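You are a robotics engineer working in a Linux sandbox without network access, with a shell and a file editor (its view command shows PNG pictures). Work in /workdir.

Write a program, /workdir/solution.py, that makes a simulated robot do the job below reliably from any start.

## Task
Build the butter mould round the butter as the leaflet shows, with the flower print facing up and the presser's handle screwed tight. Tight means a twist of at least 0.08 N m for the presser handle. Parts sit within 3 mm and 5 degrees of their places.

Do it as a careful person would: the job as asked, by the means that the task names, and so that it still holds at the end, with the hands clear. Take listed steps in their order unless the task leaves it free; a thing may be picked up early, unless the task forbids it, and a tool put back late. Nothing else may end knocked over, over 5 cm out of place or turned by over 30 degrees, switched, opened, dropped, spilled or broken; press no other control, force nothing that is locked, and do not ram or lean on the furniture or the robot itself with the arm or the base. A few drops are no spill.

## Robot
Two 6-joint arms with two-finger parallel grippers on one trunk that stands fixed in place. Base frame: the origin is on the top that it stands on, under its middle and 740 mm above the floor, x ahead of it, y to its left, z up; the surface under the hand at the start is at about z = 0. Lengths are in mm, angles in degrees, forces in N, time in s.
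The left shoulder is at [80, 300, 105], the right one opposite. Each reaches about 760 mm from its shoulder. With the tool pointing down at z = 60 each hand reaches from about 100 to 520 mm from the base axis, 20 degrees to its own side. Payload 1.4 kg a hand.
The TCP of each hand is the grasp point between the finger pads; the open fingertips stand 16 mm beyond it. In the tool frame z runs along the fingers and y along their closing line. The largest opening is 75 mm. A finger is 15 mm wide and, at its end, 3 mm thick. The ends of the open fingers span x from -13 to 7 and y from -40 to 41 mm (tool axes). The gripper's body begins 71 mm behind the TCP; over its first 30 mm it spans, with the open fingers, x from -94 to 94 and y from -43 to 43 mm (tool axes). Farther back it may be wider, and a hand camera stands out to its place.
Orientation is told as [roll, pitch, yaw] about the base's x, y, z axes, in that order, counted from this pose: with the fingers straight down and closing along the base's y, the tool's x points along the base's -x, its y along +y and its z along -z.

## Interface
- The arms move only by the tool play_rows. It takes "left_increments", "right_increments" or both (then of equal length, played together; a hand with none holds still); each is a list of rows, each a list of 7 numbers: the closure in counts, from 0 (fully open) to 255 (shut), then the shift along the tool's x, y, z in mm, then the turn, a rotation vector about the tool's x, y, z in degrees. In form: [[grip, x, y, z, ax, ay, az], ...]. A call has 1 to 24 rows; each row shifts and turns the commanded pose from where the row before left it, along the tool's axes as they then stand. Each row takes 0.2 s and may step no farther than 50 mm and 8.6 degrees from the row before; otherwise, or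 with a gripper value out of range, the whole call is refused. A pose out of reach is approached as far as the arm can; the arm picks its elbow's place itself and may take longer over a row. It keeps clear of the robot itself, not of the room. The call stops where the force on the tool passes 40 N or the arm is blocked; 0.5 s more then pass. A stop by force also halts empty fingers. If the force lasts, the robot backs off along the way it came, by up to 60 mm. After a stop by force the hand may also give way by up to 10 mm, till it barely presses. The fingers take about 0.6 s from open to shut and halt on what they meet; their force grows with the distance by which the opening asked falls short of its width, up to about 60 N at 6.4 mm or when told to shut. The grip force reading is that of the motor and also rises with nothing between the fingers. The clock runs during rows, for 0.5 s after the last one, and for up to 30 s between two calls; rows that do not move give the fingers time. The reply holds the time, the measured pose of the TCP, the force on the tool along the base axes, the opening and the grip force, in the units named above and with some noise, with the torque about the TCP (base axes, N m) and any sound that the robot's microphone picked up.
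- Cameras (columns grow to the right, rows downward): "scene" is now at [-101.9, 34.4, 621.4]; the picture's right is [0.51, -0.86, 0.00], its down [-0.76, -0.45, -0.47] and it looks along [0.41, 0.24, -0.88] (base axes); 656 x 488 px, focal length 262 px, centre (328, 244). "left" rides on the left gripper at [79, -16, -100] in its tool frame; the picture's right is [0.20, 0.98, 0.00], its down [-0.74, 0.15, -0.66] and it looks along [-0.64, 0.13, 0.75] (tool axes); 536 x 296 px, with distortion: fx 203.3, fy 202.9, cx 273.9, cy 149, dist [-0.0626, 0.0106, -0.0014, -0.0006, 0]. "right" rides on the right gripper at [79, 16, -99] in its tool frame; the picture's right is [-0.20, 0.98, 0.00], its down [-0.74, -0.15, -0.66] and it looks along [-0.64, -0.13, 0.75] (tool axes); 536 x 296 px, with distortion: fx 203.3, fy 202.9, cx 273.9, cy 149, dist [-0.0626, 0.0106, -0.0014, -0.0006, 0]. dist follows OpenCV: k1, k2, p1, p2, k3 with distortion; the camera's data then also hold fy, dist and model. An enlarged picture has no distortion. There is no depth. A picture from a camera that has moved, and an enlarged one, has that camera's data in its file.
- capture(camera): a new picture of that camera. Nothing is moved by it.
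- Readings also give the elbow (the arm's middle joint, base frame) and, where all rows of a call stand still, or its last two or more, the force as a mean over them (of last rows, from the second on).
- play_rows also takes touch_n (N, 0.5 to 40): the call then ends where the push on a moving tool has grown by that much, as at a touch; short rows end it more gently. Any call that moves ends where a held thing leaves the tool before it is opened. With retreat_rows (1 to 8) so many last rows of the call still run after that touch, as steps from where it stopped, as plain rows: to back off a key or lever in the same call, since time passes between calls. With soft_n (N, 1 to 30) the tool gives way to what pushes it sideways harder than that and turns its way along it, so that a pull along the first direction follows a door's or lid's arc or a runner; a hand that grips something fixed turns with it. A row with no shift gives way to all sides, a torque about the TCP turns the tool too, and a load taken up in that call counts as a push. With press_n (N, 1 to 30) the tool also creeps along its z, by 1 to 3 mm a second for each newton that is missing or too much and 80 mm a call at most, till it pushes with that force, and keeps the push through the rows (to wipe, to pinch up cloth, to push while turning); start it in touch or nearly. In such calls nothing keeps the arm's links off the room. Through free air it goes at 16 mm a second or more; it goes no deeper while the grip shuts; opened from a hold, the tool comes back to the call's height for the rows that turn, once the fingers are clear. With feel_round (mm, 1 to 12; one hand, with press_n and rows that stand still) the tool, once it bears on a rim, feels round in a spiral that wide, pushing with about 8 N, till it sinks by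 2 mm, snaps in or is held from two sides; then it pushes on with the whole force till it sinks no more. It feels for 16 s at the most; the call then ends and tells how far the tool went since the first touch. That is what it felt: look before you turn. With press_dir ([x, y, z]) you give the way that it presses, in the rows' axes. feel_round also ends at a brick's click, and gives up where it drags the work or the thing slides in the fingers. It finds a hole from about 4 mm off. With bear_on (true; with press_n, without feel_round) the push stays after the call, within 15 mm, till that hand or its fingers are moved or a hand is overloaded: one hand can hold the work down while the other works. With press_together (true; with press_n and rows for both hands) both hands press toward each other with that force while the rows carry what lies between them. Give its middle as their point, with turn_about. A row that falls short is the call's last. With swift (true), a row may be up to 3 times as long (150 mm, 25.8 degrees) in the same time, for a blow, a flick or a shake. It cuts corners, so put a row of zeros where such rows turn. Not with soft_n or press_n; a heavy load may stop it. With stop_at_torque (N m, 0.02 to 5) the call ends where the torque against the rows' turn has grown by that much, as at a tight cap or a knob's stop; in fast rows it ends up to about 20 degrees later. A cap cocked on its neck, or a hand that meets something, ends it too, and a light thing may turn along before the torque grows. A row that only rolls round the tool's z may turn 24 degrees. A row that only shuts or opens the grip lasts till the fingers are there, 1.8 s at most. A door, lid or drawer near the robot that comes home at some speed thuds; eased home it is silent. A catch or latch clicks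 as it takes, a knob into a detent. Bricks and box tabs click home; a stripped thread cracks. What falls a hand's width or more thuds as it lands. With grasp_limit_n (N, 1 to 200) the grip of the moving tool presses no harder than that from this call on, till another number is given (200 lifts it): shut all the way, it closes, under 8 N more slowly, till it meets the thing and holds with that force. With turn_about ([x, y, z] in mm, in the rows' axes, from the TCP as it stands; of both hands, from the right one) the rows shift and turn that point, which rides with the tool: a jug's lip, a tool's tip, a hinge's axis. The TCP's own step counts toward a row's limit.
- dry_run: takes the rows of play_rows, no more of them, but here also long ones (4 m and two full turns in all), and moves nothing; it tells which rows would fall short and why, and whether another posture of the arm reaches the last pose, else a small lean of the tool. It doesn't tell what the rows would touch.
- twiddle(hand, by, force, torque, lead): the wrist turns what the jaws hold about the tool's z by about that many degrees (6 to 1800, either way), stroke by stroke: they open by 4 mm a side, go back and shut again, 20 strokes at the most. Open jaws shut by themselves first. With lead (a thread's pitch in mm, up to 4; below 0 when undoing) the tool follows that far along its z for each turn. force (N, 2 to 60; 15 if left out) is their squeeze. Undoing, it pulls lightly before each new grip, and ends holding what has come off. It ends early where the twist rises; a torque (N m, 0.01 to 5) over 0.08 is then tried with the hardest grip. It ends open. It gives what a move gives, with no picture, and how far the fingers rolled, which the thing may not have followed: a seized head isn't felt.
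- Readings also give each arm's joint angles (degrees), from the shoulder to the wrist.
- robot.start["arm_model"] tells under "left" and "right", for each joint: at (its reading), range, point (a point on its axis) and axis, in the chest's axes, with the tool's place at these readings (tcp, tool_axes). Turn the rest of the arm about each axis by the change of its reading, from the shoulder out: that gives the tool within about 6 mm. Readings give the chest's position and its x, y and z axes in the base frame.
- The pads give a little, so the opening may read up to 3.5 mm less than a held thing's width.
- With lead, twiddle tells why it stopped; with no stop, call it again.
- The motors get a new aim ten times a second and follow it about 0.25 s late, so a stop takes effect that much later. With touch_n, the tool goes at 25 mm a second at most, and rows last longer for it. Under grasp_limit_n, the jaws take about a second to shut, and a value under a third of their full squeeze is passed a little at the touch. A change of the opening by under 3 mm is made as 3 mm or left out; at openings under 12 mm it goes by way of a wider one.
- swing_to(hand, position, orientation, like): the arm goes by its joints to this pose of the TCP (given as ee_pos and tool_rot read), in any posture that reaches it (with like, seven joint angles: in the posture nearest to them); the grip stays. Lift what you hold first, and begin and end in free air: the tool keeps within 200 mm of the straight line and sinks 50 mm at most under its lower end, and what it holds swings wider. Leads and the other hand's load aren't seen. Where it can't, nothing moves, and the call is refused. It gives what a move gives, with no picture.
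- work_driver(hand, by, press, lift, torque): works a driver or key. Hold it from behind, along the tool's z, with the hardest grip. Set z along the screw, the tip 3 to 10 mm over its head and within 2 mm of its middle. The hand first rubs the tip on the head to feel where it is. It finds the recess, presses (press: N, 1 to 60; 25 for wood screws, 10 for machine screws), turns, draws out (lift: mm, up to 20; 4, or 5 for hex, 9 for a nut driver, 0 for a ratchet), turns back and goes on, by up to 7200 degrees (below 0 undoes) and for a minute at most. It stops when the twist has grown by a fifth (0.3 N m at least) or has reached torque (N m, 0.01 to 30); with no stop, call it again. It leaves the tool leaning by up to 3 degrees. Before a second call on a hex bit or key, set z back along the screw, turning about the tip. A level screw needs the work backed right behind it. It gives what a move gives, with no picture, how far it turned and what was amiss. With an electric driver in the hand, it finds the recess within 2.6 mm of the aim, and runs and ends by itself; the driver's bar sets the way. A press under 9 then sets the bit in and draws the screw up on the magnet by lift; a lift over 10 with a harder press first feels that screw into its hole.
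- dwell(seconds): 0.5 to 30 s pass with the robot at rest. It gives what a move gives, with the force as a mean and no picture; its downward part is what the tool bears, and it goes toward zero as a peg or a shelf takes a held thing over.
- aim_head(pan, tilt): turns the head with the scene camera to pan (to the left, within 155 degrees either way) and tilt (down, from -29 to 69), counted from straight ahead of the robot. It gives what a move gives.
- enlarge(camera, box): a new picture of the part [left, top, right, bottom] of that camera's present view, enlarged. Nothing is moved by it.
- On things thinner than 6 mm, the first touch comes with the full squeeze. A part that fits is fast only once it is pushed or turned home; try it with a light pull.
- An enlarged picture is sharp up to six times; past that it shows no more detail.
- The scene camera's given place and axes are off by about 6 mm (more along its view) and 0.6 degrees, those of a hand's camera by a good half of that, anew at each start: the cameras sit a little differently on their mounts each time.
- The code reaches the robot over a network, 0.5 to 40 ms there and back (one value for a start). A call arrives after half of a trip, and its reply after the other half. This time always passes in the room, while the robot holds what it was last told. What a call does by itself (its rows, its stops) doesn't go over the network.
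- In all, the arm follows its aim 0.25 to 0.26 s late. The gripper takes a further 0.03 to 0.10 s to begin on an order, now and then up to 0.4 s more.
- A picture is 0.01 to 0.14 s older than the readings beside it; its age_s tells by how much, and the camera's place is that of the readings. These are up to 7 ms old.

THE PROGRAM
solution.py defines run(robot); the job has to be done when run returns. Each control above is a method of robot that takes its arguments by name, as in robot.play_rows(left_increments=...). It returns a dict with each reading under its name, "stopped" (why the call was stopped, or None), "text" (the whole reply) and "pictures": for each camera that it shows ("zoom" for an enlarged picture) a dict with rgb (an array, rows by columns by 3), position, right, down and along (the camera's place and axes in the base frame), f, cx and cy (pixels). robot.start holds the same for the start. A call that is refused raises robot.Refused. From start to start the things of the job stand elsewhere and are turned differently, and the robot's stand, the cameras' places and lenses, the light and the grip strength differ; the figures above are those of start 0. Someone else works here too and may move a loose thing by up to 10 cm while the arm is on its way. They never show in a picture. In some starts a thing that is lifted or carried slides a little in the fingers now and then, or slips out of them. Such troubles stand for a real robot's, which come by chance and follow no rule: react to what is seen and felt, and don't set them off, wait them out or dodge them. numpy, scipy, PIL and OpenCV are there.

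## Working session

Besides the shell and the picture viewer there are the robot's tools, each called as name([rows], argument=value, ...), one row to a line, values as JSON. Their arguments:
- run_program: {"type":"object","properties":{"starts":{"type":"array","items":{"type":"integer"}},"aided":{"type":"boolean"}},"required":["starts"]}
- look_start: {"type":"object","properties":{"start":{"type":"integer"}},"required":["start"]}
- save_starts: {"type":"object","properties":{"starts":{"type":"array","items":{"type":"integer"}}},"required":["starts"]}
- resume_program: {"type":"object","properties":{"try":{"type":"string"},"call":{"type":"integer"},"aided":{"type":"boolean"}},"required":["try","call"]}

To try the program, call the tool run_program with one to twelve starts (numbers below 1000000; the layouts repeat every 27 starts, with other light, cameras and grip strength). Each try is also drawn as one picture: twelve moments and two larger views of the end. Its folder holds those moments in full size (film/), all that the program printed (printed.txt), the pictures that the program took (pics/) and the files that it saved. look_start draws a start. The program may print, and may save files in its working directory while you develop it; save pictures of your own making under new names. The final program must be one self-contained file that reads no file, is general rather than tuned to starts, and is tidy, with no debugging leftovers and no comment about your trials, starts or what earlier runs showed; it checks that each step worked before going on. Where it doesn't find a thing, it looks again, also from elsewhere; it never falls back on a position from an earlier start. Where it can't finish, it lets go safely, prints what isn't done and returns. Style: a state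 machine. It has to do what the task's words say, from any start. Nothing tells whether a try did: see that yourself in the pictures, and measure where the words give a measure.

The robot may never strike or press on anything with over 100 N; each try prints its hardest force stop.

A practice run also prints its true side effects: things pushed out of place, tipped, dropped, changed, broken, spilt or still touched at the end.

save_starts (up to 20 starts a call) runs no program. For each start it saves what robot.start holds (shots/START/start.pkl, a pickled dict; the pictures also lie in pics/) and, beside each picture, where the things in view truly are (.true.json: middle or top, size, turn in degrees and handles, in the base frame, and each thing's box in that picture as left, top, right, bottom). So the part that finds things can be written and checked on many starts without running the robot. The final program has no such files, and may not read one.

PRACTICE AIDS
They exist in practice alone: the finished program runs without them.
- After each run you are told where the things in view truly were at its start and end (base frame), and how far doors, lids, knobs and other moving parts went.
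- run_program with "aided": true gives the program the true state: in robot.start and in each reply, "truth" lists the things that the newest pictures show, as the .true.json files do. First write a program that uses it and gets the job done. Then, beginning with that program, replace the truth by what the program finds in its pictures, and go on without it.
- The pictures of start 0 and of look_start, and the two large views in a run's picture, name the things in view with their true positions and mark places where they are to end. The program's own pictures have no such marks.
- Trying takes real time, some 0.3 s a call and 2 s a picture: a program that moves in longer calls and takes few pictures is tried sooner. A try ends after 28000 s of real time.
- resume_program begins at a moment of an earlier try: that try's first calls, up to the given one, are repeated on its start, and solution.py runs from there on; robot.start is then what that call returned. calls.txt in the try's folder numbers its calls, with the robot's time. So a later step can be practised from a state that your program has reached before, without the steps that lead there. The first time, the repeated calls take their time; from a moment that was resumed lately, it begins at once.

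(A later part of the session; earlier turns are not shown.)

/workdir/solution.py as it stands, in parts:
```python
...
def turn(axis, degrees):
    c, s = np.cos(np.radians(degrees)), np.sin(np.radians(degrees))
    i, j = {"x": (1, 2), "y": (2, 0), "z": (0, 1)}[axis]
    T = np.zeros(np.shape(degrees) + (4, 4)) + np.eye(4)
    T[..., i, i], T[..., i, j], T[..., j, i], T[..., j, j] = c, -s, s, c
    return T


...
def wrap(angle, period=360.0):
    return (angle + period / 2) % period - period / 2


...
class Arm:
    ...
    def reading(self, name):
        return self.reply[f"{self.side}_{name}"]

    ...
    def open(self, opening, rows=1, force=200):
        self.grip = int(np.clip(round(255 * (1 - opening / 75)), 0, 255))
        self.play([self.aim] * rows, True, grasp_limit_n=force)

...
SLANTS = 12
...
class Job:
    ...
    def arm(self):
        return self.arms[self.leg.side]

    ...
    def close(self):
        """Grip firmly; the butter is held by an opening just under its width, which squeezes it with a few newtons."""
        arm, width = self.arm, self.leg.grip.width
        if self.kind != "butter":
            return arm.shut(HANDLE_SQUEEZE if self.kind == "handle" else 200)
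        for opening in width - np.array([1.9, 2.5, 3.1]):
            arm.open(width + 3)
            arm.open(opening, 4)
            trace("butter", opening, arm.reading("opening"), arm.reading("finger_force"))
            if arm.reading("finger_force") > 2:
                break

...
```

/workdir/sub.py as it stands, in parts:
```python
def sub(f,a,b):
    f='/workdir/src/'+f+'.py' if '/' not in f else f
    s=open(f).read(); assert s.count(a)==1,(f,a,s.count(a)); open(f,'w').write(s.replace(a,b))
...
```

View /workdir/tmp/a.png

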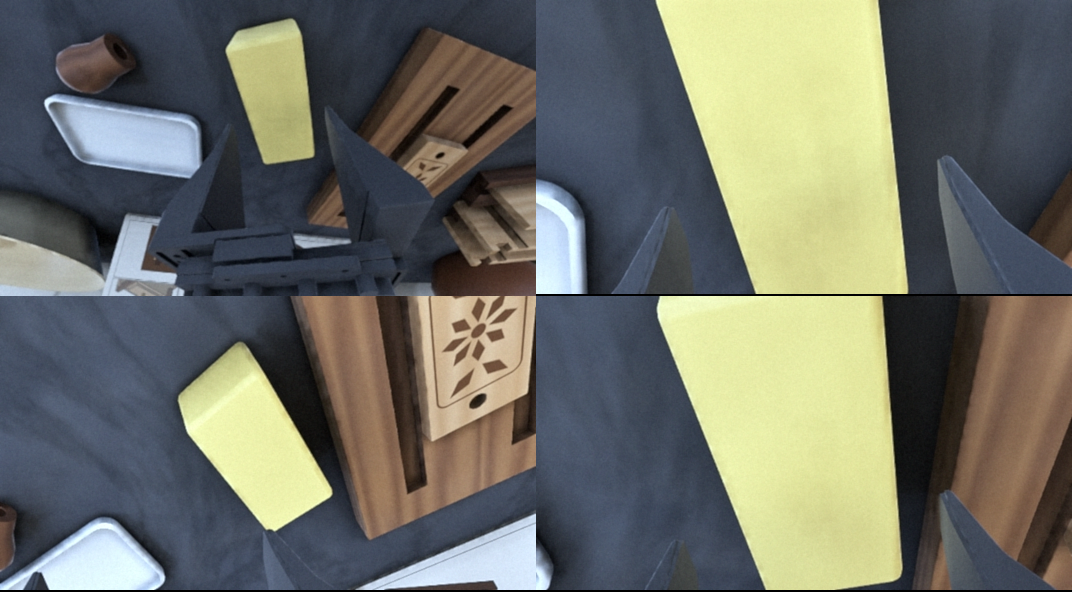

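```bash
cd /workdir; python3 build.py final; python3 lint.py | tail -30; n=$(grep -n "^# -------" solution.py); echo "$n"; cat src/head.py; grep -v "^\s*\(trace\|show\|mark\)(" src/eyes.py | sed -n 30,366p
```

```text
2509 lines
longest [139, 140, 140, 141, 147] 130020
119 # ---------------------------------------------------------------- shapes
300 # ---------------------------------------------------------------- fitting shapes to pictures
494 # ---------------------------------------------------------------- spotting things by their colour
618 # ---------------------------------------------------------------- the things of the job
669 # Half length, half width, height and the radius by which the outline is rounded out.
674 # What the arms keep clear of, as poses and bulks.
724 # ---------------------------------------------------------------- driving an arm
863 # ---------------------------------------------------------------- what is known of arms, cameras and things
972         """Degrees to the nearest end of a joint's range, as read or in truth, or to where the hand may fold back on to the upper arm."""
1023 # ---------------------------------------------------------------- finding a part that lies any way
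1161 # ---------------------------------------------------------------- looking
1562 # ---------------------------------------------------------------- planning grips and paths
1567 # The heights over its place at which a part has to find its way into, or on to, something.
1569 # The height of the line about which a part may be tipped on its way in, and by how many degrees at each height.
1946 # ---------------------------------------------------------------- the job
1976     # ---- helpers
2127     # ---- states: getting ready
2178     # ---- states: moving a part
2186         self.arm.open(leg.grip.width + leg.grip.slack)
2219             arm.open(leg.grip.width + leg.grip.slack)
2326         arm.open(leg.grip.width + 3.5, force=8)
2327         arm.open(leg.grip.width + (7 if leg.grip.width < 20 and leg.goal else min(leg.grip.slack, 14)))
2364     # ---- states: the handle
2422     # ---- states: after a setback, and the end
2435             self.arm.open(self.arm.reading("opening") + 8, 3, 8)
2491         print("The mould is built and its handle is tight.")
2495         print(f"Not done: {', '.join(goal for goal in PLACES if goal not in self.filled) or 'parking'} ({self.trouble}).")
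119:# ---------------------------------------------------------------- shapes
300:# ---------------------------------------------------------------- fitting shapes to pictures
494:# ---------------------------------------------------------------- spotting things by their colour
618:# ---------------------------------------------------------------- the things of the job
724:# ---------------------------------------------------------------- driving an arm
863:# ---------------------------------------------------------------- what is known of arms, cameras and things
1023:# ---------------------------------------------------------------- finding a part that lies any way
1161:# ---------------------------------------------------------------- looking
1562:# ---------------------------------------------------------------- planning grips and paths
1946:# ---------------------------------------------------------------- the job
import itertools
from collections import namedtuple
from contextlib import suppress
from functools import partial

import cv2
    """Whether the top of the print plate, at this pose, shows the dark flower."""
    pixels = view.project(apply(T, grid(range(-30, 31), range(-12, 13), [BULK["plate"][2]])))
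    light = lookup(view.colour, pixels[None])[0, view.covers(pixels), 0]
    return len(light) > 0 and np.percentile(light, 10) < 0.75 * np.percentile(light, 75)


class Eyes:
    """Takes pictures and brings the world up to date with them."""

    def __init__(self, robot, world):
        self.robot, self.world = robot, world
        self.lens = {camera: View(picture) for camera, picture in robot.start["pictures"].items()}
        self.mount = {side: world.value[side + " camera"] for side in world.arms}
        self.table, self.lost, self.fallen = None, {}, set()

    def snap(self, camera, at=None, span=None):
        """A picture; given a place, one enlarged to show about that many mm round it."""
        if at is None:
            reply = self.robot.capture(camera=camera)
        else:
            lens = self.lens[camera]
            lens.T = self.world.pose(camera + " camera")
            depth = max((at - lens.T[:3, 3]) @ lens.T[:3, 2], 50.0)
            half = lens.size / 2 * np.clip(span * lens.f / depth / lens.size[1], 1 / 6, 0.9)
            middle = np.clip(lens.project(at), half, lens.size - half)
            reply = self.robot.enlarge(camera=camera, box=np.r_[middle - half, middle + half].round().tolist())
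        view = View(reply["pictures"][camera if at is None else "zoom"])
        if camera == "scene":
            self.world.value["head"] = view.T
        else:
            self.world.arms[camera].q = inverse(camera, view.T @ inv(self.mount[camera]))
        view.camera = camera + " camera"
        view.T = self.world.pose(view.camera)
        return view

    def middle(self, name):
        return apply(self.world.pose(name), [0, 0, BULK[kind_of(name)][2] / 2])

    def close_up(self, name):
        return self.snap("scene", self.middle(name), 2.2 * BULK[kind_of(name)][0] + 90)

    def note(self, view, name, tries=0, along=(), least=(0.45, 0.3)):
        """Believe a thing's fit if it is about where it was expected and has this much support, in all and in its weakest way."""
        s = self.world.sight(view, name, tries, along)
        credible = s.support > least[0] and s.weakest > least[1] and s.amount > 8 and s.surprise < 30
        if credible:
            self.world.believe(s)
        return credible

    def agreement(self, views, name, tries=0, along=()):
        """How well a thing fits these pictures about where it is thought to be, from 0 to 1."""
        sightings = [self.world.sight(view, name, tries, along) for view in views]
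        weights = np.array([min(s.amount, 40) for s in sightings])
        return (weights @ [(s.support + s.weakest) / 2 for s in sightings] + 0.38 * 10) / (weights.sum() + 10)

    def weigh(self, views, name, tries, along=()):
        """Fit a thing to these pictures in turn, and tell how well the outcome agrees with all of them."""
        for view in views:
            self.note(view, name, tries, along, (0.35, 0))
        return self.agreement(views, name, 0, along)

    def recheck(self, views, name, guesses, tries=0):
        """Fit a part where it is thought to be, unless another guess (pose, covariance, handicap) fits clearly better."""
        world = self.world
        before = world.saved()
        outcomes = [(self.weigh(views, name, tries), world.saved())]
        for (T, cov, handicap), order in itertools.product(guesses, (views, views[::-1])):
            if max(outcome[0] for outcome in outcomes) + handicap < 0.78:
                world.restore(before)
                world.put(name, T, cov, world.parent[name])
                outcomes.append((self.weigh(order, name, 4) - handicap, world.saved()))
        best = max(outcomes, key=lambda outcome: outcome[0])
        world.restore((best if best[0] > 0.35 else outcomes[0])[1])
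        return best[0] > 0.35

    def note_held(self, views, name):
        """Fit a part in the fingers, where it may have swung round the pads or slid."""
        world, T = self.world, self.world.value[name]
        world.loosen(name, spread([0.3, 0, 0.3, 0, 0.3, 0], inv(T)))
        swung, slid = spread([0.8, 0.3, 0.8, 0.3, 3, 0.3], inv(T)), spread([3, 0.3, 3, 0.5, 4, 0.5], inv(T))
        return self.recheck(views, name, [(T, swung, 0.03), (T, slid, 0.12)])

    def regain_mould(self, views, latest):
        """Find the mould anew, with the head first, if it has been pushed or the arm is farther off than usual."""
        world, before = self.world, self.world.saved()
        settled = [name for name in world.children("base") if name != latest]
        usual = self.agreement(views, "base", 1, settled)
        if usual < 0.6:
            world.loosen("base", spread([7, 7, 0, 0, 0, 2]))
            world.loosen(kind_of(views[0].camera), spread(4 * SLACK))
            anew = self.weigh([views[-1], *views[:-1]], "base", 4, settled)
            if anew < usual + 0.08:
                world.restore(before)
            if max(usual, anew) < 0.3:
                raise Setback("the base has been moved")

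    def note_mould(self, views, latest=None):
        """Fit the base and the parts on it, of which the latest and the side boards may be askew; returns those still there."""
        world = self.world
        world.loosen("base", spread([0.2, 0.2, 0, 0, 0, 0.1]))
        self.regain_mould(views, latest)
        for view in views:
            self.note(view, "base", 1, least=(0.4, 0))
        seen = set()
        for name in world.children("base"):
            kind, T = kind_of(name), world.value[name]
            guesses = [(nearest_place(kind, T), seated(kind), 0.06)]
            if name == latest or kind == "side" and not shut_in(world, name):
                guesses.append(askew(kind, T))
            elif kind in ("plate", "butter"):
                self.note(views[0], name)
                seen.add(name)
                continue
            world.loosen(name, spread([0.1, 0.1, 0, 0.3, 0, 0]))
            if self.recheck(views, name, guesses):
                seen.add(name)
        return seen

    def views(self, side, name, span=75):
        """Pictures of a part from a hand, as a whole and close up, and from the head."""
        return [self.snap(side), self.snap(side, self.middle(name), span), self.snap("scene", self.middle(name), 210)]

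    def landmarks(self):
        """The things on the table whose shapes are known well, the largest first."""
        names = [n for n in self.world.things() if self.world.parent[n] is None and n not in SCENERY]
        return sorted(names, key=lambda n: -sum(BULK[kind_of(n)]))

    def in_view(self, view):
        return [n for n in self.landmarks() if self.faces(view, n)]

    def true_up(self, view):
        """Learn how far an arm's readings are off from all things in view together, so that no moved one misleads."""
        world, names = self.world, self.in_view(view)
        if names:
            s = world.sight(view, names[0], 4, names[1:] + [child for n in names for child in world.children(n)])
            if s.support > 0.3 and s.amount > 40:
                world.believe(s._replace(after=s.after + 0.02 * s.before))
                return sum(self.note(view, n, 1, world.children(n)) for n in names) > 0
        return False

    def anchor(self, view, leaving=None):
        """Learn where a hand's camera is from the known things that it shows."""
        for name in self.in_view(view):
            if name != leaving:
                self.note(view, name, 3, self.world.children(name))
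        view.T = self.world.pose(view.camera)
        return view

    def take_in(self, view, wanted):
        """Fit what stands in a view; if the wanted thing is not where it was, doubt the arm first, then look round for it."""
        world, side = self.world, kind_of(view.camera)
        wanted = world.parent[wanted] or wanted
        self.anchor(view, wanted)
        before, T, load = world.saved(), world.pose(wanted), world.children(wanted)
        if self.note(view, wanted, 3, load) or load and self.note(view, wanted, 3):
            return True
        if side in world.arms:
            world.loosen(side, spread(3 * SLACK))
            if self.note(view, wanted, 4, load, (0.55, 0.4)):
                return True
            world.restore(before)
        if world.parent[wanted] or world.sight(view, wanted, 0).amount < 12:
            return False
        self.stand(wanted, T, (14, 14, 8))
        if self.note(view, wanted, 4, load, (0.55, 0.4)) or self.search(view, wanted, [levelled(kind_of(wanted), T)], T[:3, 3], 150):
            return True
        world.restore(before)
        return False

    def faces(self, view, name):
        offset = apply(inv(view.T), self.middle(name))
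        return 50 < offset[2] < 500 and view.covers(view.project(self.middle(name)), 15)

    def bare(self, points):
        """Whether the head saw nothing but table at these points."""
        return lookup(self.table.maps["table"], self.table.project(points)[None]).mean() > 0.93

    def on_table(self, points):
        columns, rows = np.clip(self.table.project(points * [1, 1, 0]), 0, self.table.size - 1).astype(int).T
        return self.table.maps["top"][rows, columns] > 0.5

    def stand(self, name, T, doubt=(8, 8, 7)):
        """Suppose a thing at rest on the table."""
        kind, (x, y, yaw) = kind_of(name), doubt
        height, lean = {"handle": (0.7, 2.0), "butter": (2.0, 0.3)}.get(kind, (0.2, 0.1))
        middle = apply(T, [0, 0, BULK[kind][2] / 2])
        self.world.put(name, T, spread([x, y, height, lean, lean, yaw], inv(T) @ shift(*middle)))

    def size_up(self, view, name, T):
        """Fit a thing that only stands in the way, and tell its support; its shape is too rough to learn the camera's place from."""
        doubt = 30 if name == "crock" else 14
        found = fit(SHAPES[name], T, spread([doubt, doubt, 0, 0, 0, 3]), view, self.world.surroundings(view, [name]), 4)
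        self.stand(name, found.T)
        return found.support

    def holed(self, view, name):
        """Whether a plate shows the dark pin holes of the print plate."""
        world, eye, ratios = self.world, view.T[:3, 3], [1.0]
        for x in (-42, 42):
            points = apply(world.pose(name), np.c_[np.r_[circle(x, 0, 2, 8), circle(x, 0, 9, 8)], np.full(16, BULK[name][2])])
            if np.median(world.surroundings(view, [name]).cast(eye, points - eye)[0]) > 0.99:
                hole, rim = np.median(lookup(view.colour, view.project(points).reshape(2, 8, 2))[..., 0], 1)
                ratios.append(hole / max(rim, 1))
        return min(ratios) < 0.68

    def identify(self, view, name, T, rest):
        """Put a thing at a place that its colour suggests, and tell how well its edges bear that out."""
        kind, world = kind_of(name), self.world
        stubby = np.ptp(apply(rest, corners(kind))[:, :2], axis=0).max() < 80
        trials, doubt = [], (5, 5, 15) if stubby else (8, 8, 7)
        for yaw in range(0, 360, 45 if stubby else 180 if kind in ("rack", "side", "yoke") else 360):
            self.stand(name, T @ turn("z", yaw) @ rest, doubt)
            trials.append((world.sight(view, name, 1 if stubby else 3, world.children(name)), yaw))
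        s, yaw = max(trials, key=lambda trial: trial[0].support * np.sqrt(trial[0].amount))
        self.stand(name, T @ turn("z", yaw) @ rest, 5 * np.array(doubt))
        size = np.sum(BULK[kind]) * view.f / np.linalg.norm(self.middle(name) - view.T[:3, 3])
        world.believe(s._replace(before=s.H @ world.cov @ s.H.T + UNSHARP))
        view.T = world.pose(view.camera)
        good = s.amount > 0.15 * size and s.surprise < 40
        if kind in ("plate", "presser"):
            good &= self.holed(view, name) == (kind == "plate")
        return s.support * good

    def search(self, view, name, rests, around=np.zeros(3), reach=np.inf):
        """Find a thing that rests on the table in one of these ways, in this view and within reach of a place."""
        kind, world = kind_of(name), self.world
        leaving = [name, *world.children(name)]
        hidden = cover(view, [apply(world.pose(n), corners(kind_of(n))) for n in world.things()
                              if n not in leaving and (kind_of(n), kind) != ("saucer", "butter")] + world.limb_corners())

        def possible(places):
            return (np.linalg.norm((places - around)[:, :2], axis=1) < reach) & (self.on_table(places) | (kind in SCENERY))

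        if not hasattr(view, "maps"):
            view.maps = colour_maps(view)
        spots = [(*found, rest) for rest in rests for found in spot(kind, outline(kind, rest), view, hidden, 6, possible)]
        before = world.saved()
        outcomes = [(0.3 if kind in SCENERY else 0.45, before)]
        for score, T, rest in sorted(spots, key=lambda found: -found[0]):
            if score < SCENERY.get(kind, 0.25) or outcomes[-1][0] > 0.7:
                break
            world.restore(before)
            if kind in SCENERY:
                support = self.size_up(view, name, T)
            else:
                close = self.snap("scene", T[:3, 3] + 20 * UP, 2.2 * BULK[kind][0] + 90) if view.camera == "scene camera" else view
                support = self.identify(close, name, T, rest)
            outcomes.append((support, world.saved()))
        best = max(outcomes, key=lambda outcome: outcome[0])
        world.restore(best[1])
        return best is not outcomes[0]

    def lose(self, name, fallen=True):
        """Forget a thing's pose; a part is then looked for round where it was, lying any way if it may have fallen."""
        if kind_of(name) in GATES:
            self.lost[name] = self.middle(name) * [1, 1, 0] + 20 * UP, 150
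            (self.fallen.add if fallen else self.fallen.discard)(name)
        self.world.forget(name)

    def missing(self):
        return [name for name in self.lost if name not in self.world.value]

    def widen(self, name):
        """Look farther afield next time, and in the end all over the table."""
        place, reach = self.lost.pop(name)
        if reach < 400:
            self.lost[name] = place, 2 * reach
        else:
            self.fallen.discard(name)

    def refit(self, view, name):
        """Whether a thing is still where it was; a board may have been jolted, so that it leans."""
        world, kind, T = self.world, kind_of(name), self.world.value[name]
        guesses = [(T, spread([3, 0.7, 0.3, 6, 0.3, 0.5]), 0.04)] if kind in ("side", "end") else []
        if world.parent[name] is None:
            world.loosen(name, spread([1, 1, 0, 0, 0, 0], inv(T)))
        elif world.parent[name] == "base":
            guesses.append(askew(kind, T))
            if kind == "butter":
                world.put(name, nearest_place(kind, T), seated(kind), "base")
        return self.recheck([view], name, guesses, 2)

    def unfastened(self):
        """The things that may have moved, each before those that it holds."""
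        world = self.world
        for name in sorted(world.things(), key=lambda n: (world.parent[n] is not None, kind_of(n) != "side")):
            if name not in SCENERY and not (world.parent[name] in ("base", "presser") and shut_in(world, name)):
                yield name

    def review(self, wide):
        """Lose what the head no longer sees where it was; base and rack are looked for with all that they hold."""
        world = self.world
        for name in self.unfastened():
            if self.refit(self.close_up(name), name):
                continue
            if world.children(name):
                self.search(wide, name, [USUAL_REST.get(name, np.eye(4))])
            else:
                self.lose(name, world.parent[name] is not None)

    def clues(self, view, name):
        """What a view tells of a lost part, once the boards that it may have jolted are fitted anew."""
        self.anchor(view)
        for other in self.unfastened():
            if kind_of(other) in ("side", "end") and view.covers(view.project(self.middle(other))):
                self.refit(view, other)
        return Clues(self.world, view, kind_of(name))

    def lay(self, name, T):
        """Suppose a part at this pose; it belongs to the mould if it is in, or on the way into, one of its places there."""
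        world, kind = self.world, kind_of(name)
        parent = "presser" if kind == "handle" else "base"
        if parent in world.value:
            own = inv(world.pose("base")) @ T
            x, y, z, *turns = untwist(inv(nearest_place(kind, own)) @ own)
            if np.hypot(x, y) < 8 and -5 < z < max(GATES[kind][0], 5) and np.linalg.norm(turns) < 20:
                return world.put(name, inv(world.pose(parent)) @ T, spread([2] * 6, centre(kind)), parent)
        world.put(name, T, spread([2.5] * 6, centre(kind)))

    def adopt(self, views, name, poses):
        """Believe the one of these poses, either way round, that close views bear out best; tells whether it is good enough."""
        world, outcomes, tried = self.world, [], []
        before, middle = world.saved(), centre(kind_of(name))
        for T in poses:
            if len(tried) > 2 or any(np.linalg.norm((T @ middle - U @ middle)[:3, 3]) < 4 for U in tried):
                continue
            tried.append(T)
            for flipped in T @ middle @ FLIPS @ inv(middle):
                world.restore(before)
                self.lay(name, flipped)
                agreement = self.weigh(views, name, 1)
                sightings = [world.sight(view, name, 0) for view in views]
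                outcomes.append((sum((s.support - 0.4) * s.amount for s in sightings), agreement, world.saved()))
        _, agreement, best = max(outcomes, key=lambda outcome: outcome[0])
        world.restore(best if agreement > 0.42 else before)
        if agreement > 0.42:
            self.lay(name, self.right_way_up(views[-1], name))
```

```bash
cd /workdir; PYTHONPATH=. python3 - <<'E'
from sub import *
sub('job','''        for opening in width - np.array([1.9, 2.5, 3.1]):
''','''        may_lie_on_its_side = "butter" in self.eyes.fallen
        for opening in width - np.array([1.1] * may_lie_on_its_side + [1.9, 2.5, 3.1]):
''')
sub('job','''            if arm.reading("finger_force") > 2:
''','''            if arm.reading("finger_force") > 2.6:
''')
E
python3 build.py final; head -30 solution.py; awk 'length>140' solution.py; grep -v "^\s*\(trace\|show\|mark\)(" src/plan.py | sed -n 110,400p
```

```text
2510 lines
import itertools
from collections import namedtuple
from contextlib import suppress
from functools import partial

import cv2
import numpy as np
from scipy.spatial.transform import Rotation

UP = np.array([0.0, 0.0, 1.0])


def pose(rot=None, pos=(0, 0, 0)):
    T = np.eye(4)
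    if rot is not None:
        T[:3, :3] = rot
    T[:3, 3] = pos
    return T


def shift(x=0.0, y=0.0, z=0.0):
    return pose(None, (x, y, z))


def turn(axis, degrees):
    c, s = np.cos(np.radians(degrees)), np.sin(np.radians(degrees))
    i, j = {"x": (1, 2), "y": (2, 0), "z": (0, 1)}[axis]
    T = np.zeros(np.shape(degrees) + (4, 4)) + np.eye(4)
    T[..., i, i], T[..., i, j], T[..., j, i], T[..., j, j] = c, -s, s, c
    return T
        return np.array([[cv2.distanceTransform(np.uint8(~e | (np.abs(wrap(slant / np.pi * SLANTS - k, SLANTS)) > 0.9)) | taken[k], cv2.DIST_L2, 3)
        usable = (np.abs(tools[..., 2, 1]) < (0.9 if node is self.nodes[0] and self.kind != "handle" else 0.3)) & (lowest > 0) & (rise < 150)
    def __init__(self, solids):
        self.frames = np.array([inv(T) for T, _ in solids], np.float32)
        self.sizes = np.array([size for _, size in solids], np.float32)

    def gaps(self, centres):
        """From each point to the nearest solid."""
        p = centres.reshape(-1, 3).astype(np.float32) @ np.swapaxes(self.frames[:, :3, :3], 1, 2) + self.frames[:, None, :3, 3]
        x, y, z, r = self.sizes.T[..., None]
        u, v = np.abs(p[..., 0]) - x, np.abs(p[..., 1]) - y
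        aside = np.hypot(np.maximum(u, 0), np.maximum(v, 0)) + np.minimum(np.maximum(u, v), 0) - r
        over = np.abs(p[..., 2] - z / 2) - z / 2
        gap = np.hypot(np.maximum(aside, 0), np.maximum(over, 0)) + np.minimum(np.maximum(aside, over), 0)
        return gap.min(0).reshape(centres.shape[:-1])


def body(less):
    """The arms' feet and shoulders and the mast, as the robot keeps clear of them, less a margin."""
    solids = [(shift(*at[:2]), size) for at in MOUNT.values() for size in ((0, 71, 62, 45), (0, 0, 145, 47))]
    solids += [(np.eye(4), (0, 0, 52, 57)), (np.eye(4), (0, 0, 125, 37)), (shift(41) @ turn("y", -21), (0, 0, 700, 23 + less))]
    return [(T, (x, y, z - less, r - less)) for T, (x, y, z, r) in solids]


BODY = Solids(body(0))


def from_upper_arm(upper, centres):
    own = (centres - upper[..., None, :3, 3]) @ upper[..., :3, :3]
    own[..., 2] -= np.clip(own[..., 2], 0, UPPER)
    return np.linalg.norm(own, axis=-1)


def own_gap(side, qs, balls):
    """How near the arm comes to where the robot, going by its readings, stops it short of its own body."""
    *links, tool = frames(side, qs)
    centres = apply(tool, balls[:HAND, :3])
    gaps = [np.minimum(BODY.gaps(centres), from_upper_arm(links[0], centres) - 48) - 0.65 * balls[:HAND, 3]]
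    gaps += [BODY.gaps(apply(T, b[:, :3])) - 0.7 * b[:, 3] for T, b in zip(links[1:], ARM_BALLS[1:])]
    return np.concatenate(gaps, -1).min(-1)


class Room(Solids):
    """Everything that an arm has to keep clear of."""

    def __init__(self, world, leaving=()):
        self.world = world
        solids = [(world.pose(n) @ T, bulk) for n in world.things() if n not in leaving and world.parent[n] not in MOUNT
                  for T, bulk in HULLS[kind_of(n)]]
        super().__init__(solids + body(10) + [(shift(z=-1000), (2000, 2000, 1000, 0))])

    def clearance(self, side, qs, balls):
        """For sets of joint readings: the gap of each of these balls in the tool's axes, then that of the arm, and last the own gap."""
        *links, _ = frames(side, qs + self.world.value[side + " joints"])
        centres = apply(self.world.tool_at(side, qs), balls[:, :3])
        gaps = np.minimum(self.gaps(centres), from_upper_arm(links[0], centres) - 35) - balls[:, 3]
        arm = np.concatenate([self.gaps(apply(T, b[:, :3])) - b[:, 3] for T, b in zip(links, ARM_BALLS)], -1)
        return np.c_[gaps, arm.min(-1), own_gap(side, qs, balls) - 3]


def strain(world, side, q):
    """The cost of a posture: nothing in the midst of the joints' ranges, without bound near their ends."""
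    room = world.leeway(side, q, 6)
    return np.where(room > 1.5, np.minimum(8 / np.maximum(room, 1), 8) ** 1.5 * 0.5, np.inf)


def leaning(world, side, T, pivot, step, room, daring=0.0):
    """Joint readings for the tool's pose T, leaned outward about a point as far as the wrist needs it."""
    outward = flat(*pivot[:2], np.degrees(np.arctan2(*(pivot - MOUNT[side])[1::-1])), pivot[2])
    qs = world.joints_for(side, outward @ turn("y", -step * np.arange(24)) @ inv(outward) @ T)
    return np.clip(qs[np.argmax(np.minimum(world.leeway(side, qs, daring), room))], 0.5 - HIGH, HIGH - 0.5)


def above(world, side, T, height):
    """Joint readings that hold the tool this much higher."""
    return leaning(world, side, shift(z=height) @ T, T[:3, 3] + height * UP, 3.0, 4.0)


def entering(world, side, skew, T, hold, height):
    """Joint readings, and their cost, that hold a part this much above the pose T, tipped as far as reach asks and fit allows."""
    pivot, heights, limits = skew or (0, [0], [0])
    skews = np.linspace(-1, 1, 21 if skew else 1) * np.interp(height, heights, limits)
    tools = shift(z=height) @ T @ shift(z=pivot) @ turn("x", skews) @ shift(z=-pivot) @ hold
    qs = world.joints_for(side, tools)
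    costs = strain(world, side, qs) + np.abs(skews) / 3
    if np.isfinite(costs.min()):
        return qs[costs.argmin()], costs.min()
    return leaning(world, side, tools[world.leeway(side, qs).argmax()], T[:3, 3] + height * UP, 0.25, 1.5, 6.0), np.inf


def find_path(world, side, start, end, balls):
    """Joint stops that lead from start to end clear of everything, by way of raised or folded postures if need be."""
    room = Room(world)
    ends = np.array([start, end])
    least_gaps = np.minimum(room.clearance(side, ends, balls).min(0) - 1, CLEAR)
    least_leeway = min(world.leeway(side, ends).min() - 1, 0)

    def detours(q, swerves):
        T = world.tool_at(side, q)
        raised = [above(world, side, T, h) for h in (25, 60, 130)]
        swerved = [[above(world, side, shift(*aside) @ T, 70)] for aside in swerves]
        return [[], raised[:1], raised[:2], raised, raised[:2] + [folded(q)], *swerved]

    known = {}

    def cost(a, b):
        key = (*a, *b)
        if key not in known:
            qs = between(a, b, 2.5)
            gaps = room.clearance(side, qs, balls)
            steps = np.linalg.norm(np.diff(world.tool_at(side, qs)[:, :3, 3], axis=0), axis=1)
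            tight = np.clip(1 - gaps.min(1) / 35, 0, 2) ** 2
            barred = (gaps < least_gaps).any() or world.leeway(side, qs[1:]).min() < least_leeway
            known[key] = steps.sum() + np.abs(b - a).max() * 3 + 12 * steps @ (tight[1:] + tight[:-1]) + 1e5 * barred
        return known[key]

    for swerves in ([], circle(0, 0, 70, 8)):
        paths = [[start, *out, *back[::-1], end] for out, back in itertools.product(detours(start, swerves), detours(end, swerves))]
        price, path = min(((sum(map(cost, p, p[1:])), p) for p in paths), key=lambda pair: pair[0])
        if price < 1e5:
            return path[1:]
    return None


def lookout(world, sides, place, aside):
    """The arm, and its joint readings, whose camera best sees this place from above."""
    options = []
    for side in sides:
        heading = np.degrees(np.arctan2(*(place - MOUNT[side])[1::-1]))
        qs = np.array(list(itertools.product(heading + np.arange(-30, 31, 10), range(-40, 55, 5), range(45, 135, 5), (76, 82), [0], [0])))
        miss = np.linalg.norm(apply(world.tool_at(side, qs), [[-30, aside, 170]])[:, 0] - place, axis=1)
        miss += 1e3 * ((Room(world).clearance(side, qs, hand_balls(side, 75)).min(1) < 20) | (world.leeway(side, qs) < 2))
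        miss += 3 * np.maximum(150 - world.tool_at(side, qs)[:, 2, 3], 0)
        options.append((miss.min(), side, qs[miss.argmin()]))
    return min(options)[1:]


def about(axis, degrees):
    return shift(*axis) @ turn("z", degrees) @ shift(*-axis)


def screw_sweep(world, side, tools, axis, margin=3):
    """How many degrees the tool can be turned clockwise round an upright axis."""
    fine = world.leeway(side, world.joints_for(side, about(axis, -np.arange(0, 141, 10)) @ tools[..., None, :, :])) > margin
    return 10 * np.cumprod(fine, -1).sum(-1) - 10


def entry_of(world, name):
    """How far a part has to be lifted to come free."""
    return {"rack": 14, "base": GATES[kind_of(name)][0], "presser": 14}.get(world.parent[name], 4)


class Router:
    """Finds the cheapest way to bring a part to a goal: in one grip, or by setting it down to grip it anew."""

    def __init__(self, world, name, goals, failed, held, any_way):
        self.world, self.name, self.kind, self.goals, self.failed = world, name, kind_of(name), goals, failed
        unusual = righting_grips(self.kind) + cramped_grips(self.kind) if any_way else []
        self.grips = GRIPS[self.kind] + unusual + ([held] if held else [])
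        self.holds, self.drops, self.prices = (np.array([getattr(g, field) for g in self.grips]) for field in ("T", "drop", "cost"))
        self.rests = [np.eye(4)] + (toppled(self.kind) if any_way or self.kind == "handle" else [])
        self.rests += [TOP[self.kind] @ turn("x", 180)] * bool(world.pose(name)[2, 2] < -0.99)
        self.spins = turn("z", np.array(SPINS.get(self.kind, [0, 180]), float))
        self.room = Room(world, [name])
        self.nodes = [Node(None, world.pose(name), entry_of(world, name), SKEW_OUT.get(self.kind))]
        self.nodes += [Node(goal, T, GATES[self.kind][0], SKEW_IN.get(self.kind)) for goal, T in goals.items()]
        self.costs = np.array([self.reach(node) for node in self.nodes])
        self.checked = set()
        if held:
            start = 0, 0, list(MOUNT).index(world.parent[name]), len(self.grips) - 1
            self.costs[0] = np.inf
            self.costs[start] = 0
            self.checked.add(start)

    def reach(self, node):
        """Costs by the arms' reach alone, for each spin, arm and grip."""
        goal, T, entry, skew = node
        costs = np.full((len(self.spins), 2, len(self.grips)), np.inf, np.float32)
        parts = (T @ self.spins)[:, None]
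        tools = parts @ self.holds
        rise = np.maximum(entry + CLEAR, way_in(self.kind, parts, self.holds)[1] + 5 + (self.drops if goal else 0))
        lowest = (tools[..., 2, :3] @ UNDERSIDE[:, :3].T - UNDERSIDE[:, 3]).min(-1) + tools[..., 2, 3]
        usable = (np.abs(tools[..., 2, 1]) < (0.9 if node is self.nodes[0] and self.kind != "handle" else 0.3)) & (lowest > 0) & (rise < 150)
        for s, side in enumerate(MOUNT):
            near = usable & (np.linalg.norm(tools[..., :2, 3] - MOUNT[side][:2], axis=-1) < 700)
            lifted = tools[near]
            lifted[:, 2, 3] += rise[near]
            costs[:, s][near] = np.maximum(*(strain(self.world, side, self.world.joints_for(side, tool)) for tool in (tools[near], lifted)))
            for k, g in np.argwhere(near & (costs[:, s] > 0.5) & np.isfinite(self.drops)) if skew else []:
                costs[k, s, g] = max(entering(self.world, side, skew, parts[k, 0], self.holds[g], h)[1] for h in (0, rise[k, g]))
            if goal == "handle":
                onward = screw_sweep(self.world, side, shift(z=entry) @ tools, T[:3, 3])
                costs[:, s] += np.where(onward >= 40, 3 - np.minimum(onward, 120) / 40 + 30 * (1 + tools[..., 2, 2]), np.inf)
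            costs[:, s] += 8 * tools[..., 2, 1] ** 2 + self.prices / 2
        return costs

    def check(self, n, k, s, g):
        """Add the cost of coming close to other things, to the robot's body, and to postures that have failed."""
        (goal, T, entry, skew), grip, side = self.nodes[n], self.grips[g], list(MOUNT)[s]
        part, skew = T @ self.spins[k], skew if np.isfinite(grip.drop) else None
        way, sunk = way_in(self.kind, part, grip.T)
        low = grip.drop if goal else 0
        qs = [entering(self.world, side, skew, shift(*h * (way - UP)) @ part, grip.T, h)[0]
              for h in np.linspace(low, max(entry + CLEAR, low + sunk + 5), 3)]
        qs.append(above(self.world, side, shift(*sunk * way) @ part @ grip.T, 60))
        gaps = self.room.clearance(side, np.array(qs), hand_balls(side, grip.width + (6 if goal else grip.slack)))
        tips, rest, own = gaps[:3, :TIPS].min(), gaps[:3, TIPS:-1].min(), gaps[:, -1].min()
        barred = tips < (3 if goal and self.kind == "side" else 0.9) or rest < -6 or own < -3
        shun = sum(2.5 * np.exp(-np.sum((q - qs[0]) ** 2) / 200) for arm, q in self.failed if arm == side)
        self.costs[n, k, s, g] += np.inf if barred else 2 * max(0, 1 - rest / 15) ** 2 + max(0, -rest) + 0.4 * max(0, 15 - own) + shun
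        self.checked.add((n, k, s, g))

    def add_rests(self, free):
        """Offer places on the table where the part may be set down."""
        for step in np.argwhere(np.isfinite(self.costs)).tolist():
            if tuple(step) not in self.checked:
                self.check(*step)
        spots = []
        for rest in self.rests if np.isfinite(self.costs[0]).any() else []:
            x, y, _ = np.ptp(apply(rest, corners(self.kind)), axis=0) / 2
            ring = np.c_[circle(0, 0, max(x, 40) + 20, 12), np.full(12, 60)]
            area = grid(np.linspace(-x - 15, x + 15, 9), np.linspace(-y - 25, y + 25, 5), [0])
            period = 360 // len(self.spins) if rest[2, 2] > 0.9 else 360
            for place in grid(np.arange(120, 560, 45), np.arange(-630, 631, 45), range(0, period, 45 if self.kind == "handle" else 30)):
                T = flat(*place)
                if self.room.gaps(apply(T, area) + 22 * UP).min() > 15 and free(apply(T, area)):
                    spots.append((Node(None, T @ rest, 4, None), 1 - self.room.gaps(apply(T, ring)).min() / 60))
        spots = [spots[i] for i in np.random.default_rng(0).permutation(len(spots))[:1000]]
        self.nodes += [node for node, _ in spots]
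        self.costs = np.array([*self.costs, *(self.reach(node) + 0.5 * crowding for node, crowding in spots)])

    def route(self, busy, most):
        """The first leg of the best route of at most so many legs."""
        first_rest = 1 + len(self.goals)
        for _ in range(400):
            costs = self.costs.min(1).reshape(len(self.nodes), -1)
            left = np.where(np.arange(len(self.nodes)) < first_rest, 0.0, np.inf).astype(np.float32)
            left[0], stages = np.inf, []
            for _ in range(most):
                onward = costs + left[:, None]
                carry = onward.min(0)
                stages.append((onward, costs + carry))
                left[first_rest:] = stages[-1][1][first_rest:].min(1) + 3.0
            total = costs[0] + carry + np.repeat([0 if side == busy else 0.4 for side in MOUNT], len(self.grips))
            if not np.isfinite(total.min()):
                return None
            steps, n, hold = [], 0, total.argmin()
            for stage in range(most - 1, -1, -1):
                s, g = divmod(hold, len(self.grips))
                steps += [(m, self.costs[m, :, s, g].argmin(), s, g) for m in (n, stages[stage][0][:, hold].argmin())]
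                n = steps[-1][0]
                if n < first_rest:
                    break
                hold = stages[stage - 1][1][n].argmin()
            unchecked = set(steps) - self.checked
            if not unchecked:
                (_, k, s, g), (n, j, _, _) = steps[:2]
                goal, T = self.nodes[n][:2]
                place = T @ self.spins[j] @ inv(self.spins[k])
                return Leg(self.name, list(MOUNT)[s], self.grips[g], self.spins[k], goal, place, total.min())
            for step in unchecked:
                self.check(*step)
        return None


def choose_leg(world, names, goals, busy, free, failed, held=None):
    """The next move for any of these like parts toward any of these goals; the simplest routes are tried first."""
    legs = []
    for most, any_way, enough in ((1, False, 6), (3, False, 18), (4, True, np.inf)):
        for name in names:
            router = Router(world, name, goals, failed, held, any_way)
            if most > 1:
                router.add_rests(free)
            legs += filter(None, [router.route(busy, most)])
        if any(leg.cost < enough for leg in legs):
            return min(legs, key=lambda leg: leg.cost)
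    return None
```

```bash
cd /workdir; grep -n -B8 -A2 "distanceTransform(np.uint8(~e" src/rummage.py; cat build.py
```

```text
41-        slant = np.arctan2(2 * (gx * gy).sum(2), (gx * gx - gy * gy).sum(2)) / 2
42-        edges = [cv2.Canny(gx.astype(np.int16), gy.astype(np.int16), low, 1.5 * low, L2gradient=True) > 0 for low in (22, 55)]
43-        taken = np.tile(np.uint8(printed), (SLANTS, 1, 1))
44-        for name in world.things():
45-            s = Samples(world.shape(name), world.pose(name), view, world.surroundings(view, [name]), 3.0)
46-            for pixel, (x, y), scale in zip(s.pixels.round().astype(int).tolist(), s.normals, s.scale):
47-                for k in np.arange(-1, 2) + round(np.arctan2(y, x) / np.pi * SLANTS):
48-                    cv2.circle(taken[k % SLANTS], pixel, int(2 + scale), 1, -1)
49:        return np.array([[cv2.distanceTransform(np.uint8(~e | (np.abs(wrap(slant / np.pi * SLANTS - k, SLANTS)) > 0.9)) | taken[k], cv2.DIST_L2, 3)
50-                          for k in range(SLANTS)] for e in edges]).reshape(2, -1)
51-
import sys,re,os
# build.py final | dev [checkpoint [state [extra.py]]]
src=''.join(open(f'/workdir/src/{n}.py').read() for n in 'head kin shape vision find parts arm world rummage eyes plan job'.split())
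a=sys.argv[1:]+[None]*4
if a[0]=='final':
    src=''.join(l for l in src.splitlines(True) if not re.match(r'\s*(trace|show|mark)\(',l))
else:
    src+=open('/workdir/src/harness.py').read()+f"RESUME={a[1] and a[1]!='-' and os.path.abspath(a[1])!r}\nENTER={(a[2] if a[2]!='-' else None)!r}\n"+(open(a[3]).read() if a[3] else '')
open('/workdir/solution.py','w').write(src); compile(src,'solution.py','exec'); print(len(src.splitlines()),'lines')
```

```bash
cd /workdir; PYTHONPATH=. python3 - <<'E'
from sub import *
sub('rummage','''        return np.array([[cv2.distanceTransform(np.uint8(~e | (np.abs(wrap(slant / np.pi * SLANTS - k, SLANTS)) > 0.9)) | taken[k], cv2.DIST_L2, 3)
                          for k in range(SLANTS)] for e in edges]).reshape(2, -1)
''','''        ruled_out = [taken[k] | (np.abs(wrap(slant / np.pi * SLANTS - k, SLANTS)) > 0.9) for k in range(SLANTS)]
        return np.array([[cv2.distanceTransform(out | ~e, cv2.DIST_L2, 3) for out in ruled_out] for e in edges]).reshape(2, -1)
''')
sub('plan','''        usable = (np.abs(tools[..., 2, 1]) < (0.9 if node is self.nodes[0] and self.kind != "handle" else 0.3)) & (lowest > 0) & (rise < 150)
''','''        steepest = 0.9 if node is self.nodes[0] and self.kind != "handle" else 0.3
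        usable = (np.abs(tools[..., 2, 1]) < steepest) & (lowest > 0) & (rise < 150)
''')
s=open('src/head.py').read()
open('src/head.py','w').write('''"""Build the butter mould: print plate, butter, side boards, end boards, yokes, presser plate and handle, in the leaflet's order.

Shapes of the parts are fitted to the pictures, and one filter (World) keeps their poses together with the errors of arms and cameras.
A planner picks grips and paths, and the state machine (Job) picks up, lines up, presses home and checks each part in turn.
"""

'''+s)
E
python3 -c "
import numpy as np
a=np.zeros((2,2),np.uint8); print((a|np.ones((2,2),bool)|~np.ones((2,2),bool)).dtype)"
python3 build.py final; python3 lint.py | grep -v "# --\|\.open(" ; cp solution.py final_v16.py; cp -r src src_v16
```

```text
uint8
2517 lines
longest [138, 138, 139, 140, 140] 130543
675 # Half length, half width, height and the radius by which the outline is rounded out.
680 # What the arms keep clear of, as poses and bulks.
978         """Degrees to the nearest end of a joint's range, as read or in truth, or to where the hand may fold back on to the upper arm."""
1573 # The heights over its place at which a part has to find its way into, or on to, something.
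1575 # The height of the line about which a part may be tipped on its way in, and by how many degrees at each height.
2499         print("The mould is built and its handle is tight.")
2503         print(f"Not done: {', '.join(goal for goal in PLACES if goal not in self.filled) or 'parking'} ({self.trouble}).")
```

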